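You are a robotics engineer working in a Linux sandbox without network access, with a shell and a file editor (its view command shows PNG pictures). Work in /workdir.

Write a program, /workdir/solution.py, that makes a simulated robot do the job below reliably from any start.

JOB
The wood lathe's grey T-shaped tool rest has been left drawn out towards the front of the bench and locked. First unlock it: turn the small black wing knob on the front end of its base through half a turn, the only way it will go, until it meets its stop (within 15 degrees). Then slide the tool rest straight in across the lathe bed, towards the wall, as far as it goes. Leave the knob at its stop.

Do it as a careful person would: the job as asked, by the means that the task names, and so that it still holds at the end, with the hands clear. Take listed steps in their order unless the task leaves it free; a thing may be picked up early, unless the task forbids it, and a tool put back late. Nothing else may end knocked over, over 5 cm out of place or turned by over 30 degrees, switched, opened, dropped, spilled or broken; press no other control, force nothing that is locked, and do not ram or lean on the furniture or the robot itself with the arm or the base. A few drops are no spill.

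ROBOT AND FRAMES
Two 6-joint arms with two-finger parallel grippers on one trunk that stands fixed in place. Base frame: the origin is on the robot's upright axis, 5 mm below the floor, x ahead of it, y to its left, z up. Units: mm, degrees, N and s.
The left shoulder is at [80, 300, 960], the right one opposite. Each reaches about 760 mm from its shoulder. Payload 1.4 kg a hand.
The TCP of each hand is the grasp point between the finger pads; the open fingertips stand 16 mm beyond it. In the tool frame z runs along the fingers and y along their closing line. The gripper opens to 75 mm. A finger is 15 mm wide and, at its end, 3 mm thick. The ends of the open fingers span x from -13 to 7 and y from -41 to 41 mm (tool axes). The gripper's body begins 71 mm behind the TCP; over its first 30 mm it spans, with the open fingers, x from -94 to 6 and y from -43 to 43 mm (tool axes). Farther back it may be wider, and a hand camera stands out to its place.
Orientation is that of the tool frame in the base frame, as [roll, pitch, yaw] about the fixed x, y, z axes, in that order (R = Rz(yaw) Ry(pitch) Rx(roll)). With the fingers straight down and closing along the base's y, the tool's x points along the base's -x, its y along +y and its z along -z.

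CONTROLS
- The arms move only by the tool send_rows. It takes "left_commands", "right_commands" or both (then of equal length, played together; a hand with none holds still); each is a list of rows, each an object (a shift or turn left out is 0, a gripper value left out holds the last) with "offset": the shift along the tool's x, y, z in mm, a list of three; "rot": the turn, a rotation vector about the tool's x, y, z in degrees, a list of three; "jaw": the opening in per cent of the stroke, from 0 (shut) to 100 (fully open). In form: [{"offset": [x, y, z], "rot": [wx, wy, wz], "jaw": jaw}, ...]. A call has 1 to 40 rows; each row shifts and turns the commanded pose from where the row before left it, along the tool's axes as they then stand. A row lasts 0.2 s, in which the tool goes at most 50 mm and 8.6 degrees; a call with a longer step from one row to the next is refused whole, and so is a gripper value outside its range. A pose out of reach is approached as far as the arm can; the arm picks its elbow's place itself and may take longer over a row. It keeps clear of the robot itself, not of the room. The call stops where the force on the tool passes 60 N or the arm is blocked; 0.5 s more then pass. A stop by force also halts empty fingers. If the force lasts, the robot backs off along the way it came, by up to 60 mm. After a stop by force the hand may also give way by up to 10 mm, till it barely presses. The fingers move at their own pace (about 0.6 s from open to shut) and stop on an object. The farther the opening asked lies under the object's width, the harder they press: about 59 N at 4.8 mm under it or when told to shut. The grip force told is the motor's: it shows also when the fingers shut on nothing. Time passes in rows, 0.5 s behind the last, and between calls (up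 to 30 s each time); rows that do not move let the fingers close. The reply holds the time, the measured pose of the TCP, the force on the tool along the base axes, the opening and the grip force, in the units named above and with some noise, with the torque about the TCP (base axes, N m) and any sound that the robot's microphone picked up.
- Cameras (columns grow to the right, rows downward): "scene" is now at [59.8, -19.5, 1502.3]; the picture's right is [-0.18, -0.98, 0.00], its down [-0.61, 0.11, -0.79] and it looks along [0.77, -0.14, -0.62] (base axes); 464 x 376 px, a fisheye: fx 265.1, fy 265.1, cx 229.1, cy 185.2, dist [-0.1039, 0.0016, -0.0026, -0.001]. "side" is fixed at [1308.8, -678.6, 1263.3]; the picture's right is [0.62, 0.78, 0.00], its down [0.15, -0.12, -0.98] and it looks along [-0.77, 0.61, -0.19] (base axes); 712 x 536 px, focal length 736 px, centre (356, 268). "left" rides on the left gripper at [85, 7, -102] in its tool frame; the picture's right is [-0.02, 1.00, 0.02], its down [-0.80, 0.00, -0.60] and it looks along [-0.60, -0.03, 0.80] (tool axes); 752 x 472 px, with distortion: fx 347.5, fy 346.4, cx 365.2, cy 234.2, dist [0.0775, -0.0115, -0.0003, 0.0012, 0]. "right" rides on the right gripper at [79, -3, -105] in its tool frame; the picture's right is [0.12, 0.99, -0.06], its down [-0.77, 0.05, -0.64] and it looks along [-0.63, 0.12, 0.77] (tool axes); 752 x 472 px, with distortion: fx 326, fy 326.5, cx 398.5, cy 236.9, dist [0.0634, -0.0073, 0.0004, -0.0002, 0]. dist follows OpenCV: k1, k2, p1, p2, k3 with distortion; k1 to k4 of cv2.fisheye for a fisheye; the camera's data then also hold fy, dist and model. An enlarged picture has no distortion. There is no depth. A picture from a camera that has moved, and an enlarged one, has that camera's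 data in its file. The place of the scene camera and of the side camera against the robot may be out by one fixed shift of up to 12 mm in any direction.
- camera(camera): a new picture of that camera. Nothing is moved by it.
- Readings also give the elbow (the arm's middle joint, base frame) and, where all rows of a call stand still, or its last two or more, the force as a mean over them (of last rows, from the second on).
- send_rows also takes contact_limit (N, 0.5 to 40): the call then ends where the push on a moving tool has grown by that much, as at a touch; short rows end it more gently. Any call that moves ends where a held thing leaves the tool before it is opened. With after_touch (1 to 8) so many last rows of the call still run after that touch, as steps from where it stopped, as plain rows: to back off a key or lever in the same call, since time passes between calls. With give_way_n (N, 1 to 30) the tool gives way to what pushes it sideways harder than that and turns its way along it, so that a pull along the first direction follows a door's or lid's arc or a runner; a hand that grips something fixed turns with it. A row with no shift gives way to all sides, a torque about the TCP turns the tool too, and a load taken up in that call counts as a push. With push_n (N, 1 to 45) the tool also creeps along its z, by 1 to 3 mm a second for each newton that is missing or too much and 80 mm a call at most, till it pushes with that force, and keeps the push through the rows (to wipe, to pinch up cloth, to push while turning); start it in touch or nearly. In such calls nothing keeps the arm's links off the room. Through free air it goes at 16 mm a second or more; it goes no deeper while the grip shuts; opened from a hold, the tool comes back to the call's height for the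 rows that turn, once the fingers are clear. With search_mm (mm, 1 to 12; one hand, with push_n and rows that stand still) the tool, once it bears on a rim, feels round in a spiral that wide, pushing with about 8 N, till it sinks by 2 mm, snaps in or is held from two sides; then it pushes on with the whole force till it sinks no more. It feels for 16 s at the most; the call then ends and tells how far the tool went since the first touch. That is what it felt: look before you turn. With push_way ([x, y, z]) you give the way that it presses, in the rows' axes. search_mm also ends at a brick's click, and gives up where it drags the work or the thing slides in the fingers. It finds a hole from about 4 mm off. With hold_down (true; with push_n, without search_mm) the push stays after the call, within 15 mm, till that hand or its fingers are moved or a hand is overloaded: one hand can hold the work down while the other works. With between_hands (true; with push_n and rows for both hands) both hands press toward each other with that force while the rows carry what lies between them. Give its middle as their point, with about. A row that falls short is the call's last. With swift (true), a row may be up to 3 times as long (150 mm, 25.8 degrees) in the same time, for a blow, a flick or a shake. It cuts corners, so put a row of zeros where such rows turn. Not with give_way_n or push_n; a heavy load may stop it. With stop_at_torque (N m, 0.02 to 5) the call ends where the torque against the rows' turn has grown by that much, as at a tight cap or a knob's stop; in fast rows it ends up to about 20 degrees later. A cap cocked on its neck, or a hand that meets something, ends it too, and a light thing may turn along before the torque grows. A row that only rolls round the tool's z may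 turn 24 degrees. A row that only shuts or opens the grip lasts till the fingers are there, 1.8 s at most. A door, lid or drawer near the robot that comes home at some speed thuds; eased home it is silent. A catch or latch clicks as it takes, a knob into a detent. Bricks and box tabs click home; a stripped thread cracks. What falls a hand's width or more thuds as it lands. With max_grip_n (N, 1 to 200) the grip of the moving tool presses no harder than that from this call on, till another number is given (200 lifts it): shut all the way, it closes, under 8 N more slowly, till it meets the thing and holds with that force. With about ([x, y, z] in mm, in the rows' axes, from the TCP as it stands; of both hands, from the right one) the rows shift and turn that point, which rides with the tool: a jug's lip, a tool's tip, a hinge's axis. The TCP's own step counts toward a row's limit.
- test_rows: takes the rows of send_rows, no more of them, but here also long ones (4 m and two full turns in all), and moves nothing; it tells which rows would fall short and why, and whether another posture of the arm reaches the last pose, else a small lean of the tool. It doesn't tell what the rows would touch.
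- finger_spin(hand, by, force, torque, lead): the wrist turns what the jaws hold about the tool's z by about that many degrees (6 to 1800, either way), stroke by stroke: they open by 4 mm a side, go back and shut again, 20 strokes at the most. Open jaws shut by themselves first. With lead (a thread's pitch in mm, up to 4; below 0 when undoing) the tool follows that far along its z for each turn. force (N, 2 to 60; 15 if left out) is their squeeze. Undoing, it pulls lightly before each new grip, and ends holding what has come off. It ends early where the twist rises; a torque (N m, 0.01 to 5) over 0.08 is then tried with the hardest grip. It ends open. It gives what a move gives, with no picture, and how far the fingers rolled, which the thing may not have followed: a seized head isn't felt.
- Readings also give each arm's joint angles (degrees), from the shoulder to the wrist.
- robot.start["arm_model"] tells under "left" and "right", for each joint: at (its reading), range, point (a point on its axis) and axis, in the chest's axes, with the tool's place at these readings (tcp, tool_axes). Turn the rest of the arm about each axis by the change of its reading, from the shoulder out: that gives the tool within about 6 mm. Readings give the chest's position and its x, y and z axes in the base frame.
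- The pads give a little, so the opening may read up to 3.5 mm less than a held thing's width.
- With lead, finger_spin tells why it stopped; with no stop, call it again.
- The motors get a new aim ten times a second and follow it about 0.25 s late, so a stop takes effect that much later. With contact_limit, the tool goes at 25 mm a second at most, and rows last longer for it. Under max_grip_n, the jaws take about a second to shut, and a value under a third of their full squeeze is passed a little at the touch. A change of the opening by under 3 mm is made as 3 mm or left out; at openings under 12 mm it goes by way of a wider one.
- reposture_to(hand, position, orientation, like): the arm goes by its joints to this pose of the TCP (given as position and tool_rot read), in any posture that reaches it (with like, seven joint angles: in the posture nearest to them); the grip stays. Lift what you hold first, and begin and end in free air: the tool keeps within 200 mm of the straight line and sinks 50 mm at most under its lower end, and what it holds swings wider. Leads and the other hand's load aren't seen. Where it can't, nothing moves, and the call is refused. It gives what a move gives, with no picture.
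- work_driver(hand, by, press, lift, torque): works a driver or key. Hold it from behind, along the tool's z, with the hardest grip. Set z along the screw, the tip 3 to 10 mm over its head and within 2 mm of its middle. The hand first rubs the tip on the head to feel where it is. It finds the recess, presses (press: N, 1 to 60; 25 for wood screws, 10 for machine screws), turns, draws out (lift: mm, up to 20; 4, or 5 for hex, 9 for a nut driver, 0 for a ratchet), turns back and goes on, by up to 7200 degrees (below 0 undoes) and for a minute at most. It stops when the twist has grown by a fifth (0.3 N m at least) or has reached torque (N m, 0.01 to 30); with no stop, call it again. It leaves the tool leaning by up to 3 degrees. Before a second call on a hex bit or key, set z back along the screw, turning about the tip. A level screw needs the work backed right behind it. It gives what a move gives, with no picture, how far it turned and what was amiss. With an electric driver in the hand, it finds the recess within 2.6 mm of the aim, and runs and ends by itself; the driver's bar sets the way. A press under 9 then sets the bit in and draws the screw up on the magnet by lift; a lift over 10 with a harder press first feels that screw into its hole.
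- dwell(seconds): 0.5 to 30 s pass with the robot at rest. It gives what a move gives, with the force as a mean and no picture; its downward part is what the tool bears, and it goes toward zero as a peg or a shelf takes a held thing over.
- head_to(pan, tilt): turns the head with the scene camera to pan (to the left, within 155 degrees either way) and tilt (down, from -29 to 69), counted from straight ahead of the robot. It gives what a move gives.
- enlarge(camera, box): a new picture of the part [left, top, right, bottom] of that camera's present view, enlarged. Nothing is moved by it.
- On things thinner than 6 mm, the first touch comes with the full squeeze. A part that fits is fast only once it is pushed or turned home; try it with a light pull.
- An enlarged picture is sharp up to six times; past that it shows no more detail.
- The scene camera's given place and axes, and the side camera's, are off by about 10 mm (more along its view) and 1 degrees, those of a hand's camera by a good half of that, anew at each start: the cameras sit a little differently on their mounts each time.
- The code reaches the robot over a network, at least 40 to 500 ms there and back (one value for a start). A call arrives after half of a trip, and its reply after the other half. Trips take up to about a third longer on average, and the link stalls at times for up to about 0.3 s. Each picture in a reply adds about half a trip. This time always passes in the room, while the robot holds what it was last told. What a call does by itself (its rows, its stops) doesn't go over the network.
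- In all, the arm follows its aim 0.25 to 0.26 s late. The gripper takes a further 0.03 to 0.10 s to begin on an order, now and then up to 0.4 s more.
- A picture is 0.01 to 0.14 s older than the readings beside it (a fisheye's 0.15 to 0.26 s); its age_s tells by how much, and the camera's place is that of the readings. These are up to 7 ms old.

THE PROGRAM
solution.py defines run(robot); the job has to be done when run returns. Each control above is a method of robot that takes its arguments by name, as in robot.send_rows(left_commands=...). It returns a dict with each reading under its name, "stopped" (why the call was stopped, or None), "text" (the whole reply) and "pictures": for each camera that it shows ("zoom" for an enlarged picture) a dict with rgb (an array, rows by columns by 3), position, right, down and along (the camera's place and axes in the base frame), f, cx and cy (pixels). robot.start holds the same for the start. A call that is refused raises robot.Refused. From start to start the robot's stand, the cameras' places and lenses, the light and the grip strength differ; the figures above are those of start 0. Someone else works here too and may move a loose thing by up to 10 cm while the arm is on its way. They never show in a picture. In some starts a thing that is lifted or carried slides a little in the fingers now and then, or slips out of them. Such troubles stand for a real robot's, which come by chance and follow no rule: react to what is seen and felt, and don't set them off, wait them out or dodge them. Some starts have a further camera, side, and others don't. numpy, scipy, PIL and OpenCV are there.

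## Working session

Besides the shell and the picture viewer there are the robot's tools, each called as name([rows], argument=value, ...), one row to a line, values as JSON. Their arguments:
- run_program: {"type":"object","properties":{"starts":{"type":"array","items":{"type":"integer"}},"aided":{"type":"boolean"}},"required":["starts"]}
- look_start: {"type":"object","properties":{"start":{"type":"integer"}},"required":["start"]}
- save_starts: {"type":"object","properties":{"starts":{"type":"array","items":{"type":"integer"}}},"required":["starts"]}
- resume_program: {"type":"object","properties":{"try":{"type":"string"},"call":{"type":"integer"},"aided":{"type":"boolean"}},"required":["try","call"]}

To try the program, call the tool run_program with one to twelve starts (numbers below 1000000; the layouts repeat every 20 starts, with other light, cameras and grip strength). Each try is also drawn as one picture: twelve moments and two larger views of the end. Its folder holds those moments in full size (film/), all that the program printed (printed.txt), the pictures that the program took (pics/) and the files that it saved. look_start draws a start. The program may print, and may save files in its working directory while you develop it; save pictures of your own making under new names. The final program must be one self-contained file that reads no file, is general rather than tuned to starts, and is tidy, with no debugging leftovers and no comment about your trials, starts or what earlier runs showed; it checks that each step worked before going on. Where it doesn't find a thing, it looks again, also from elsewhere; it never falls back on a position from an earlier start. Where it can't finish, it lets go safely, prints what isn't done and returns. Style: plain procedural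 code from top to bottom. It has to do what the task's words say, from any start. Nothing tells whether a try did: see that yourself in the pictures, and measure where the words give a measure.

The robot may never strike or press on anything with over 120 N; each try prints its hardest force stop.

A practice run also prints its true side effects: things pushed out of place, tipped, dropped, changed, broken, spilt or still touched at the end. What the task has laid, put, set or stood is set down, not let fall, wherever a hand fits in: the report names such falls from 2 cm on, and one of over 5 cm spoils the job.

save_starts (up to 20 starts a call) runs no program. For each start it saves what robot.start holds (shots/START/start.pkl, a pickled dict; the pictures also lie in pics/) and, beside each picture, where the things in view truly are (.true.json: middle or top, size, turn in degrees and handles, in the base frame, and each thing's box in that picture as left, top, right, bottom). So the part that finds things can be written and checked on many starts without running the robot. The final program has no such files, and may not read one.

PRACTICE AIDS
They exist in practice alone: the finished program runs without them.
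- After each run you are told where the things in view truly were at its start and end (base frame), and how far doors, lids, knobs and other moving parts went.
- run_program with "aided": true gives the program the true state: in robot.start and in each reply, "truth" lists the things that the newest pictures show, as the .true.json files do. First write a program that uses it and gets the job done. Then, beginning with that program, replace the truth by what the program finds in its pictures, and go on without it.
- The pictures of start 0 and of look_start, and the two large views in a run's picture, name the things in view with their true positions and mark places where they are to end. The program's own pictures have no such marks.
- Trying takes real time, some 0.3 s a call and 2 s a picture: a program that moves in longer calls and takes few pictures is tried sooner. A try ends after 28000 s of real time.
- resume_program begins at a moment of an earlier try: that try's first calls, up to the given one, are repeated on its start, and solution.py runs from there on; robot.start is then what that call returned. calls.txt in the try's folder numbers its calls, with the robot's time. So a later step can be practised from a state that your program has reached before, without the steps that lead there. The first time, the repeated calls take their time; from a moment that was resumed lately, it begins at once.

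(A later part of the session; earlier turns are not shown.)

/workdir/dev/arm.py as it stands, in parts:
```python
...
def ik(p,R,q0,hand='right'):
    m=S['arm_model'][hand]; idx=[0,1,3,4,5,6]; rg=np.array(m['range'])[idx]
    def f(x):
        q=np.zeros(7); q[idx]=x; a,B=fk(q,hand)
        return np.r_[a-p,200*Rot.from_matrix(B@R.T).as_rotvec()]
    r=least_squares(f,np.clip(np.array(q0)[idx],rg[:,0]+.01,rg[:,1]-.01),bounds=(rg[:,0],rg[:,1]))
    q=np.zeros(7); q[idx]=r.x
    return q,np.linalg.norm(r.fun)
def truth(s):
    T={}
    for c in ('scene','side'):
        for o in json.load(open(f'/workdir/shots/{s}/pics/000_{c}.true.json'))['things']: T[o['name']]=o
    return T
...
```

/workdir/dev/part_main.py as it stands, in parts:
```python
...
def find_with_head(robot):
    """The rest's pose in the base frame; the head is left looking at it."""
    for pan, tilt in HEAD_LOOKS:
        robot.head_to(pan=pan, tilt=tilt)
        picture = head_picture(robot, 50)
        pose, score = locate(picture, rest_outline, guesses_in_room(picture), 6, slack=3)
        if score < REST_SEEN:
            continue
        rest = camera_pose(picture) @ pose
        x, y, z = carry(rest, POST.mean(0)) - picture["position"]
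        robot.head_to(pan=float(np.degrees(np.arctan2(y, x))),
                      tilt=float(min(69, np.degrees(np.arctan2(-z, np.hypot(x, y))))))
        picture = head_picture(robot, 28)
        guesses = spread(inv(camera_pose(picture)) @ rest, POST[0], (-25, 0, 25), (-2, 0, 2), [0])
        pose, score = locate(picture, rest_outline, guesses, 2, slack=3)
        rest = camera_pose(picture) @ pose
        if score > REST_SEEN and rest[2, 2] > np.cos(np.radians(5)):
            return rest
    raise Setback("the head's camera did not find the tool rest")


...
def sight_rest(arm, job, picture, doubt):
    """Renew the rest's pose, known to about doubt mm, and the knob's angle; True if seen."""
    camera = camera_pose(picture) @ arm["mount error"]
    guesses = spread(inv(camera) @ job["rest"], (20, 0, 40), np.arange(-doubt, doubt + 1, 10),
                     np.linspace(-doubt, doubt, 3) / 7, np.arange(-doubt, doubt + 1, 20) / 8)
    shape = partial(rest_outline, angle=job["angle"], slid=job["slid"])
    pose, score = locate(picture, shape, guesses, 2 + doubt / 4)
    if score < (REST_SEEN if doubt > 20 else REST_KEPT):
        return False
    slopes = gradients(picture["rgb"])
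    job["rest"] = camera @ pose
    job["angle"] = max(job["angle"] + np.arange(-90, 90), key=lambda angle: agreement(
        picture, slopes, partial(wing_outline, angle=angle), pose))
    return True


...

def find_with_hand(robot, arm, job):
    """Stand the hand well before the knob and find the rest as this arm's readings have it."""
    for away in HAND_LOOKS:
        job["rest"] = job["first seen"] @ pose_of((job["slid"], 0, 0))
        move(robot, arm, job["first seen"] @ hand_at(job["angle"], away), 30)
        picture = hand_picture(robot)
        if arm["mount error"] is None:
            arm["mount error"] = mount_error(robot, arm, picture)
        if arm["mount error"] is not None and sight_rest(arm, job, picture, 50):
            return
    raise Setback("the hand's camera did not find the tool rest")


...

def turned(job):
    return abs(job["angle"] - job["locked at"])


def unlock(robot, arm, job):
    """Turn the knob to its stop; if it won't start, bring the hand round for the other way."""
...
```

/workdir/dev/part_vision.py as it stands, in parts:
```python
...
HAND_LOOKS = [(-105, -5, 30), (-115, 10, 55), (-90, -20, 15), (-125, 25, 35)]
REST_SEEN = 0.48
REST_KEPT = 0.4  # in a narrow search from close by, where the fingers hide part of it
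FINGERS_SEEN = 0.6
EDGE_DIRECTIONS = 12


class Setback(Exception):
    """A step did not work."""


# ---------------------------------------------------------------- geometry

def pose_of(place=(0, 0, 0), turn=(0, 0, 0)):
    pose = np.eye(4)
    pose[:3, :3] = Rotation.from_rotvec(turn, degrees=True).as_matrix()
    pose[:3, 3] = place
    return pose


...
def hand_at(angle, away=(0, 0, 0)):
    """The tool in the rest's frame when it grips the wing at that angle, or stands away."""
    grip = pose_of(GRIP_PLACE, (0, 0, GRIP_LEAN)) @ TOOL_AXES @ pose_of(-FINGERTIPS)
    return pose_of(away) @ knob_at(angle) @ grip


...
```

```bash
cd /workdir/dev; python3 - <<'E'
v=open('part_vision.py').read()
old=v[v.index("REST_SEEN = 0.48"):v.index("\n\nclass Setback")]
v=v.replace(old,"""EDGE_DIRECTIONS = 12

# How well an outline has to agree with a picture.
WEAK_FIT = 0.4
GOOD_FIT = 0.48
SURE_FIT = 0.53
FINGER_FIT = 0.6
""")
open('part_vision.py','w').write(v)
m=open('part_main.py').read()
m=m.replace("        if score < REST_SEEN:\n            continue","        if score < WEAK_FIT:\n            continue")
m=m.replace("if score > REST_SEEN and","if score > SURE_FIT and")
m=m.replace("    if score < (REST_SEEN if doubt > 20 else REST_KEPT):","    if score < (GOOD_FIT if doubt > 20 else WEAK_FIT):  # close by, the fingers hide part of it")
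m=m.replace("FINGERS_SEEN","FINGER_FIT")
t='''def turned(job):
    return abs(job["angle"] - job["locked at"])


'''
m=m.replace(t,'').replace("def find_with_hand(",t+"def find_with_hand(")
open('part_main.py','w').write(m)
E
cat part_vision.py part_main.py > ../solution.py; cd ..; grep -n "REST_SEEN\|REST_KEPT\|FINGERS_SEEN\|open(" solution.py; awk 'length>100{print FILENAME": "FNR": "length}' solution.py; python3 -c "import solution"; sed -n 1,60p solution.py; sed -n '/^# -* the arm/,$p' solution.py
```

```text
"""Unlock the wood lathe's tool rest by its wing knob, then slide it in to its stop.

Things are found by laying their outline on the edges in a picture. Poses are 4 x 4 matrices.
The rest's frame has its origin where the knob's axis leaves the base: x runs in towards the
wall, y to the left and z up. Units are mm, degrees and N.
"""
from functools import partial
from itertools import product

import cv2
import numpy as np
from numpy.linalg import inv, norm
from scipy.spatial.transform import Rotation

# Shapes in the rest's frame, each as two opposite corners.
BASE = np.array([[0, -30.3, -10], [180, 29.7, 10]])
POST = np.array([[33, -12.3, 10], [57, 11.7, 106]])
BAR = np.array([[44.5, -85, 104.3], [68.7, 74.7, 120.7]])
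WING = np.array([[-28, -15.8, -3.5], [-12.5, 15.8, 3.5]])
BED_RAIL = np.array([[144, -110, -50], [172, 110, -10.0]])
BEVEL = 1.0

# A finger's outline as its hand camera sees it: lines in tool axes, y counted from the pad.
FINGER = [[(-27.2, 0, -12), (-6.5, 0, 16), (6.5, 0, 16)],
          [(6.5, 0, 16), (6.5, 2.5, 16), (6.5, 7.1, -10), (6.5, 15.3, -30)]]
FINGERTIPS = np.array([0, 0, 16.0])

# The grip on the wing's faces. The hand leans, so that it sweeps a cone over the knob's axis
# and its camera, which passes underneath, stays clear of the bench.
GRIP_PLACE = (-20, 5, 0)
GRIP_LEAN = 15
GRIP_TOLERANCE = np.array([2.3, 3, 7])
TOOL_AXES = np.array([[0, 0, 1, 0], [1, 0, 0, 0], [0, 1, 0, 0], [0, 0, 0, 1.0]])
JAW_NEAR_BENCH = 52
WING_OPENING = (3.5, 10.5)
HAND_CLEAR = 130

ATTEMPTS = 4
HALF_TURN = 169  # the least that counts as one
STOP_TORQUE = 0.3  # N m more than the knob takes to turn
MAX_TORQUE = 1.1
STOP_PUSH = 14  # more than the rest takes to slide
MAX_PUSH = 52

HEAD_LOOKS = [(0, 45), (25, 45), (-25, 45), (10, 30), (10, 60), (50, 45), (-50, 45)]
HAND_LOOKS = [(-105, -5, 30), (-115, 10, 55), (-90, -20, 15), (-125, 25, 35)]
EDGE_DIRECTIONS = 12

# How well an outline has to agree with a picture.
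WEAK_FIT = 0.4
GOOD_FIT = 0.48
SURE_FIT = 0.53
FINGER_FIT = 0.6


class Setback(Exception):
    """A step did not work."""


# ---------------------------------------------------------------- geometry
# ---------------------------------------------------------------- the arm
# "arm" holds the right arm's newest readings and its aim, the pose that it was last told.

def readings(reply):
    pose = pose_of(reply["right_position"])
    pose[:3, :3] = Rotation.from_euler("xyz", reply["right_tool_rot"], degrees=True).as_matrix()
    return {"pose": pose, "opening": reply["right_opening"],
            "force": np.array(reply["right_contact_force"]),
            "moment": np.array(reply["right_moment"])}


def follow(robot, arm, path, **guard):
    """Lead the aim through the poses; gives the reason if the robot stopped short."""
    steps = [inv(a) @ b for a, b in zip([arm["aim"]] + path, path)]
    rows = [{"offset": step[:3, 3].tolist(), "rot": turn_of(step).tolist()} for step in steps]
    for first in range(0, len(rows), 40):
        reply = robot.send_rows(right_commands=rows[first:first + 40], **guard)
        arm.update(readings(reply), aim=path[:first + 40][-1])
        if reply["stopped"]:
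            arm["aim"] = arm["pose"]
            return reply["stopped"]
    return None


def straight(start, end, stride):
    shift, turn = end[:3, 3] - start[:3, 3], turn_of(inv(start) @ end)
    count = int(max(norm(shift) / stride, norm(turn) / 7)) + 1
    return [pose_of(shift * part) @ start @ pose_of(turn=turn * part)
            for part in np.arange(1, count + 1) / count]


def move(robot, arm, target, stride):
    stopped = follow(robot, arm, straight(arm["aim"], target, stride))
    if stopped:
        raise Setback(f"the arm was stopped: {stopped}")


def set_jaw(robot, arm, jaw):
    arm.update(readings(robot.send_rows(right_commands=[{"jaw": jaw}])))


def holds_wing(arm):
    return WING_OPENING[0] < arm["opening"] < WING_OPENING[1]


# ---------------------------------------------------------------- looking

def enlarged(robot, camera, middle, size):
    """A sharp picture, free of distortion, of the part of the view round that pixel."""
    whole = np.array(robot.start["pictures"][camera]["rgb"].shape[1::-1])
    size = np.minimum(size, whole)
    corner = np.clip(middle - size / 2, 0, whole - size)
    box = [int(value) for value in (*corner, *(corner + size))]
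    return robot.enlarge(camera=camera, box=box)["pictures"]["zoom"]


def head_picture(robot, width):
    """The middle of the head's view, that many degrees wide."""
    lens = robot.start["pictures"]["scene"]
    size = np.full(2, np.radians(width) * lens["f"])
    return enlarged(robot, "scene", np.array([lens["cx"], lens["cy"]]), size)


def tool_in_camera(robot):
    return inv(camera_pose(robot.start["pictures"]["right"])) @ readings(robot.start)["pose"]


def hand_picture(robot):
    """The right hand's fingertips and what lies before them."""
    lens = robot.start["pictures"]["right"]
    tips = project(lens, carry(tool_in_camera(robot), FINGERTIPS))
    size = np.array([1.5, 0.94]) * lens["f"]
    return enlarged(robot, "right", tips - [0, 0.14 * size[1]], size)


def find_with_head(robot):
    """The rest's pose in the base frame; the head is left looking at it."""
    for pan, tilt in HEAD_LOOKS:
        robot.head_to(pan=pan, tilt=tilt)
        picture = head_picture(robot, 50)
        pose, score = locate(picture, rest_outline, guesses_in_room(picture), 6, slack=3)
        if score < WEAK_FIT:
            continue
        rest = camera_pose(picture) @ pose
        x, y, z = carry(rest, POST.mean(0)) - picture["position"]
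        robot.head_to(pan=float(np.degrees(np.arctan2(y, x))),
                      tilt=float(min(69, np.degrees(np.arctan2(-z, np.hypot(x, y))))))
        picture = head_picture(robot, 28)
        guesses = spread(inv(camera_pose(picture)) @ rest, POST[0], (-25, 0, 25), (-2, 0, 2), [0])
        pose, score = locate(picture, rest_outline, guesses, 2, slack=3)
        rest = camera_pose(picture) @ pose
        if score > SURE_FIT and rest[2, 2] > np.cos(np.radians(5)):
            return rest
    raise Setback("the head's camera did not find the tool rest")


def mount_error(robot, arm, picture):
    """Where the hand's camera truly sits against its given place, going by the fingers."""
    given = tool_in_camera(robot)
    guesses = spread(given, FINGERTIPS, range(-24, 25, 3), (-3, 0, 3), [0])
    fingers = partial(finger_outline, opening=arm["opening"])
    seen, score = locate(picture, fingers, guesses, 9, slack=1)
    if score < FINGER_FIT:
        return None
    return pose_of(carry(given, FINGERTIPS) - carry(seen, FINGERTIPS))


def sight_rest(arm, job, picture, doubt):
    """Renew the rest's pose, known to about doubt mm, and the knob's angle; True if seen."""
    camera = camera_pose(picture) @ arm["mount error"]
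    guesses = spread(inv(camera) @ job["rest"], (20, 0, 40), np.arange(-doubt, doubt + 1, 10),
                     np.linspace(-doubt, doubt, 3) / 7, np.arange(-doubt, doubt + 1, 20) / 8)
    shape = partial(rest_outline, angle=job["angle"], slid=job["slid"])
    pose, score = locate(picture, shape, guesses, 2 + doubt / 4)
    if score < (GOOD_FIT if doubt > 20 else WEAK_FIT):  # close by, the fingers hide part of it
        return False
    slopes = gradients(picture["rgb"])
    job["rest"] = camera @ pose
    job["angle"] = max(job["angle"] + np.arange(-90, 90), key=lambda angle: agreement(
        picture, slopes, partial(wing_outline, angle=angle), pose))
    return True


def seen_travel(robot, job):
    """How far the rest now stands in from where the head first saw it."""
    picture = head_picture(robot, 28)
    slopes, first = gradients(picture["rgb"]), inv(camera_pose(picture)) @ job["first seen"]
    return max(np.arange(-10, 140, 0.5), key=lambda slid: agreement(
        picture, slopes, partial(rest_outline, angle=job["angle"], slid=slid),
        first @ pose_of((slid, 0, 0))))


# ---------------------------------------------------------------- the steps
# "job" holds what is known of the rest and its knob, and how hard they have been to move.

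def turned(job):
    return abs(job["angle"] - job["locked at"])


def find_with_hand(robot, arm, job):
    """Stand the hand well before the knob and find the rest as this arm's readings have it."""
    for away in HAND_LOOKS:
        job["rest"] = job["first seen"] @ pose_of((job["slid"], 0, 0))
        move(robot, arm, job["first seen"] @ hand_at(job["angle"], away), 30)
        picture = hand_picture(robot)
        if arm["mount error"] is None:
            arm["mount error"] = mount_error(robot, arm, picture)
        if arm["mount error"] is not None and sight_rest(arm, job, picture, 50):
            return
    raise Setback("the hand's camera did not find the tool rest")


def grip_wing(robot, arm, job):
    """Close in on the wing, looking again after each move, and take it by its faces."""
    set_jaw(robot, arm, JAW_NEAR_BENCH)
    trim, deeper = np.zeros(3), 0
    for back, doubt in [(45, 40), (14, 20)] + [(0, 10)] * 14:
        target = job["rest"] @ hand_at(job["angle"], (deeper - back, 0, 0))
        move(robot, arm, pose_of(trim) @ target, 4 + back / 4)
        picture = hand_picture(robot)
        tool = camera_pose(picture) @ tool_in_camera(robot)
        trim = np.clip(trim + 0.5 * (target - tool)[:3, 3], -15, 15)
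        if not sight_rest(arm, job, picture, doubt):
            raise Setback("the hand's camera lost the tool rest")
        tips = carry(inv(job["rest"] @ knob_at(job["angle"])) @ tool, FINGERTIPS)
        if (abs(tips - GRIP_PLACE - [deeper, 0, 0]) > GRIP_TOLERANCE).any():
            continue
        set_jaw(robot, arm, 0)
        if holds_wing(arm):
            return
        # A wider grip has the stem behind the wing, a narrower one the air before it.
        deeper = np.clip(deeper + (-2.5 if arm["opening"] > WING_OPENING[0] else 2.5), -5, 5)
        set_jaw(robot, arm, JAW_NEAR_BENCH)
    raise Setback("the fingers did not get hold of the wing")


def turn_knob(robot, arm, job):
    """Turn the held knob until it resists, in small steps at first and near half a turn."""
    way, torques, opening = job["way"], job["torques"], arm["opening"]
    grip = inv(job["rest"] @ knob_at(job["angle"])) @ arm["pose"]
    wish, step = job["angle"], 2
    while abs(wish - job["angle"]) < 12 and turned(job) < 200:
        angles = np.linspace(wish, wish + way * step, int(step / 6) + 2)
        path = straight(arm["aim"], job["rest"] @ knob_at(angles[1]) @ grip, 10)
        path += [job["rest"] @ knob_at(angle) @ grip for angle in angles[2:]]
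        stopped = follow(robot, arm, path, stop_at_torque=MAX_TORQUE)
        if not holds_wing(arm):
            raise Setback("the wing left the fingers while turning")

        # The held knob shows where its axis is; going on from there keeps the arm from straining.
        knob = arm["pose"] @ inv(grip)
        gained = -way * turn_of(inv(job["rest"] @ knob_at(job["angle"])) @ knob)[0]
        job["angle"] += way * gained
        job["rest"] = knob @ knob_at(-job["angle"])
        wish = job["angle"] if stopped else angles[-1]

        # At a stop either the torque rises or the wing prises the fingers apart.
        torque = way * arm["moment"] @ knob[:3, 0]
        limit = min(MAX_TORQUE, np.median(torques) + STOP_TORQUE) if torques else MAX_TORQUE
        stalled = gained < 0.5 * step
        if (stalled and torque > limit) or arm["opening"] > opening + 1.5:
            return
        if stalled:
            step = 1
        else:
            torques += [torque] * int(gained / 5)
            step = np.clip(172 - abs(wish - job["locked at"]), 1.5, min(30, 4 * step))
    raise Setback("no stop was felt on the knob")


def unlock(robot, arm, job):
    """Turn the knob to its stop; if it won't start, bring the hand round for the other way."""
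    turn_knob(robot, arm, job)
    if turned(job) < 15:
        let_go(robot, arm, job)
        move(robot, arm, job["rest"] @ hand_at(90, HAND_LOOKS[0]), 10)
        job["angle"] = job["locked at"] = job["locked at"] + 180 * job["way"]
        job["way"] *= -1
        raise Setback("the knob does not go this way")
    if turned(job) < HALF_TURN:
        raise Setback(f"the knob stuck after {turned(job):.0f} degrees")


def slide_rest(robot, arm, job):
    """Push the rest in by the held knob, which so stays at its stop, until it goes no farther."""
    inward, pushes = job["inward"], job["pushes"]
    held = job["rest"] @ knob_at(job["way"]) @ inv(job["rest"]) @ arm["pose"]
    lead, step = 0, 4
    while lead < 50 and job["slid"] < BASE[1, 0]:
        before = arm["pose"][:3, 3]
        target = pose_of(before - held[:3, 3] + (lead + step) * inward) @ held
        move(robot, arm, target, 3)
        if not holds_wing(arm):
            raise Setback("the wing left the fingers while sliding")
        shift = arm["pose"][:3, 3] - before
        job["rest"] = pose_of(shift) @ job["rest"]
        job["slid"] += shift @ inward
        lead = (arm["aim"] - arm["pose"])[:3, 3] @ inward

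        push = -arm["force"] @ inward
        limit = min(MAX_PUSH, np.median(pushes) + STOP_PUSH) if len(pushes) > 3 else MAX_PUSH
        stalled = shift @ inward < 0.3 * step
        if stalled and push > limit:
            return
        if stalled or push > limit:
            step = 3
        else:
            pushes.append(push)
            step = 5
    raise Setback("no stop was felt on the slide")


def let_go(robot, arm, job):
    """Take the strain off the arm, open the fingers and draw the hand straight back."""
    follow(robot, arm, straight(arm["aim"], arm["pose"], 5))
    set_jaw(robot, arm, JAW_NEAR_BENCH)
    short = HAND_CLEAR - (job["rest"] - arm["pose"])[:3, 3] @ job["inward"]
    if short > 10:
        move(robot, arm, pose_of([0, 0, short / 8] - short * job["inward"]) @ arm["aim"], 8)


def check_result(robot, arm, job):
    """With the hand clear, see that the knob is still at its stop and the rest still in."""
    if not sight_rest(arm, job, hand_picture(robot), 20):
        find_with_hand(robot, arm, job)
    felt, job["slid"] = job["slid"], seen_travel(robot, job)
    if turned(job) < HALF_TURN:
        raise Setback("the knob has left its stop")
    if job["slid"] < max(15, felt - 10):
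        raise Setback(f"the rest stands only {job['slid']:.0f} mm in")


def run(robot):
    arm = readings(robot.start)
    arm.update({"aim": arm["pose"], "mount error": None})
    try:
        rest = find_with_head(robot)
        set_jaw(robot, arm, 100)
    except (Setback, robot.Refused) as reason:
        print(f"Not done: the knob is not turned and the rest not slid in; {reason}.")
        return
    job = {"first seen": rest, "rest": rest, "inward": unit(rest[:3, 0] * [1, 1, 0]), "slid": 0.0,
           "angle": 0.0, "locked at": 0.0, "way": 1, "torques": [], "pushes": []}

    for _ in range(ATTEMPTS):
        try:
            find_with_hand(robot, arm, job)
            try:
                grip_wing(robot, arm, job)
                unlock(robot, arm, job)
                slide_rest(robot, arm, job)
            finally:
                let_go(robot, arm, job)
            check_result(robot, arm, job)
        except (Setback, robot.Refused) as reason:
            print(f"Setback: {reason}.")
            continue
        print(f"Done: the knob is at its stop, turned by {turned(job):.0f} degrees, "
              f"and the rest went in by {job['slid']:.0f} mm to its stop.")
        return
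    print("Not done: the rest is not known to be fully in"
          + (", and the knob is not at its stop." if turned(job) < HALF_TURN else "."))
```

```bash
cd /workdir/dev; cat arm.py | head -70; grep -rhi "reach" ../runs/*/printed.txt | cut -c1-400 | head -5
```

```text
import numpy as np, pickle, json
from scipy.spatial.transform import Rotation as Rot
from scipy.optimize import least_squares
S=pickle.load(open('/workdir/shots/0/start.pkl','rb'))
def fk(q,hand='right',pts=False):
    m=S['arm_model'][hand]; R=np.eye(3); t=np.zeros(3); P=[]
    for i in range(7):
        a=np.array(m['axis'][i]); p=np.array(m['point'][i]); P.append(R@p+t+[0,0,960])
        Ri=Rot.from_rotvec(a*np.radians(q[i]-m['at'][i])).as_matrix()
        t=R@(p-Ri@p)+t; R=R@Ri
    r=(R@np.array(m['tcp'])+t+[0,0,960], R@np.array(m['tool_axes']).T)
    return r+(np.array(P),) if pts else r
def ik(p,R,q0,hand='right'):
    m=S['arm_model'][hand]; idx=[0,1,3,4,5,6]; rg=np.array(m['range'])[idx]
    def f(x):
        q=np.zeros(7); q[idx]=x; a,B=fk(q,hand)
        return np.r_[a-p,200*Rot.from_matrix(B@R.T).as_rotvec()]
    r=least_squares(f,np.clip(np.array(q0)[idx],rg[:,0]+.01,rg[:,1]-.01),bounds=(rg[:,0],rg[:,1]))
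    q=np.zeros(7); q[idx]=r.x
    return q,np.linalg.norm(r.fun)
def truth(s):
    T={}
    for c in ('scene','side'):
        for o in json.load(open(f'/workdir/shots/{s}/pics/000_{c}.true.json'))['things']: T[o['name']]=o
    return T
if __name__=='__main__':
    for s in range(20):
        T=truth(s); k=T['wood lathe tool rest knob']; u=-np.array(k['axis']); u/=np.linalg.norm(u); v=np.cross([0,0,1],u); M=np.array([u,v,[0,0,1]])
        piv=np.array(k['pivot'])
        print(s,round(np.degrees(np.arctan2(u[1],u[0])),1),{n[-9:]:(M@(np.array(o['centre'])-piv)).round().tolist() for n,o in T.items()})
    for s in (0,2,3,8,9,10,11):
        T=truth(s); k=T['wood lathe tool rest knob']; u=-np.array(k['axis']); u/=np.linalg.norm(u); v=np.cross([0,0,1],u)
        for beta in (30,):
            b=np.radians(beta); q=[30,20,0,110,-40,90,0]
            z=np.cos(b)*u+np.sin(b)*v; x=np.cos(b)*v-np.sin(b)*u; R0=np.array([x,np.cross(z,x),z]).T
            for th in (-10,0,45,90,135,180,195):
                R=Rot.from_rotvec(-u*np.radians(th)).as_matrix()@R0
                q,e=ik(np.array(k['handles'][0]),R,q)
                print(s,beta,th,q.round(),round(e,1),fk(q,pts=True)[2][4].round())
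```

```bash
cd /workdir/dev; cat > t6.py <<'E'
from arm import *
import part_vision as V
for s in range(20):
    k=truth(s)['wood lathe tool rest knob']; u=-np.array(k['axis']); yaw=np.degrees(np.arctan2(u[1],u[0]))
    rest=V.pose_of(k['pivot'],(0,0,yaw)); q=[30,20,0,110,-40,90,0]
    for th in (0,45,90,135,180):
        T=rest@V.hand_at(th); q,e=ik(T[:3,3],T[:3,:3],q)
    for d in range(0,400,5):
        T=rest@V.hand_at(180,(d,0,0)); q,e=ik(T[:3,3],T[:3,:3],q)
        if d==70: q70=q
        if e>.5: break
    print(s,np.round(k['pivot']),round(yaw),'robot in rest frame',np.linalg.inv(rest)[:2,3].round(),'margin',d-75,q70.round())
E
python3 t6.py
```

```text
0 [591. 108. 958.] 48 robot in rest frame [-477.  366.] margin 65 [ 44.  62.   0.  72. -44. 101. -90.]
1 [567.  58. 957.] 43 robot in rest frame [-454.  344.] margin 110 [ 43.  53.   0.  90. -53. 105. -90.]
2 [563. -27. 944.] 41 robot in rest frame [-407.  390.] margin 165 [ 36.  47.   0. 108. -65. 100. -90.]
3 [637. 115. 946.] 51 robot in rest frame [-490.  423.] margin 30 [ 41.  72.   0.  53. -36.  95. -90.]
4 [598.  30. 960.] 46 robot in rest frame [-438.  408.] margin 105 [ 38.  53.   0.  89. -53.  97. -90.]
5 [558.  14. 947.] 43 robot in rest frame [-415.  373.] margin 145 [ 40.  49.   0. 102. -61. 101. -90.]
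6 [583.  50. 950.] 47 robot in rest frame [-437.  389.] margin 105 [ 40.  55.   0.  89. -54.  99. -90.]
7 [587. 114. 959.] 49 robot in rest frame [-473.  365.] margin 65 [ 45.  62.   0.  72. -44. 101. -90.]
8 [645.  54. 957.] 45 robot in rest frame [-497.  414.] margin 55 [ 37.  64.   0.  67. -41.  97. -90.]
9 [617. -14. 943.] 39 robot in rest frame [-469.  402.] margin 110 [ 34.  55.   0.  90. -55. 100. -90.]
10 [564. 124. 946.] 52 robot in rest frame [-448.  364.] margin 75 [ 47.  61.   0.  77. -48. 100. -90.]
11 [541.  31. 946.] 42 robot in rest frame [-424.  337.] margin 145 [ 43.  49.   0. 102. -61. 106. -90.]
12 [564. -24. 950.] 40 robot in rest frame [-418.  379.] margin 160 [ 37.  47.   0. 107. -63. 102. -90.]
13 [628.  65. 957.] 45 robot in rest frame [-493.  395.] margin 60 [ 39.  63.   0.  70. -43.  99. -90.]
14 [566.  50. 960.] 41 robot in rest frame [-458.  336.] margin 110 [ 43.  52.   0.  91. -54. 107. -90.]
15 [569. 118. 949.] 51 robot in rest frame [-449.  369.] margin 75 [ 46.  60.   0.  77. -48. 100. -90.]
16 [551.  33. 960.] 41 robot in rest frame [-435.  339.] margin 135 [ 43.  49.   0.  99. -58. 106. -90.]
17 [568.   8. 952.] 41 robot in rest frame [-437.  363.] margin 135 [ 39.  49.   0. 100. -59. 104. -90.]
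18 [631.  61. 951.] 45 robot in rest frame [-489.  403.] margin 60 [ 38.  63.   0.  71. -44.  98. -90.]
19 [581.  59. 946.] 41 robot in rest frame [-475.  340.] margin 95 [ 42.  57.   0.  85. -52. 106. -90.]
```

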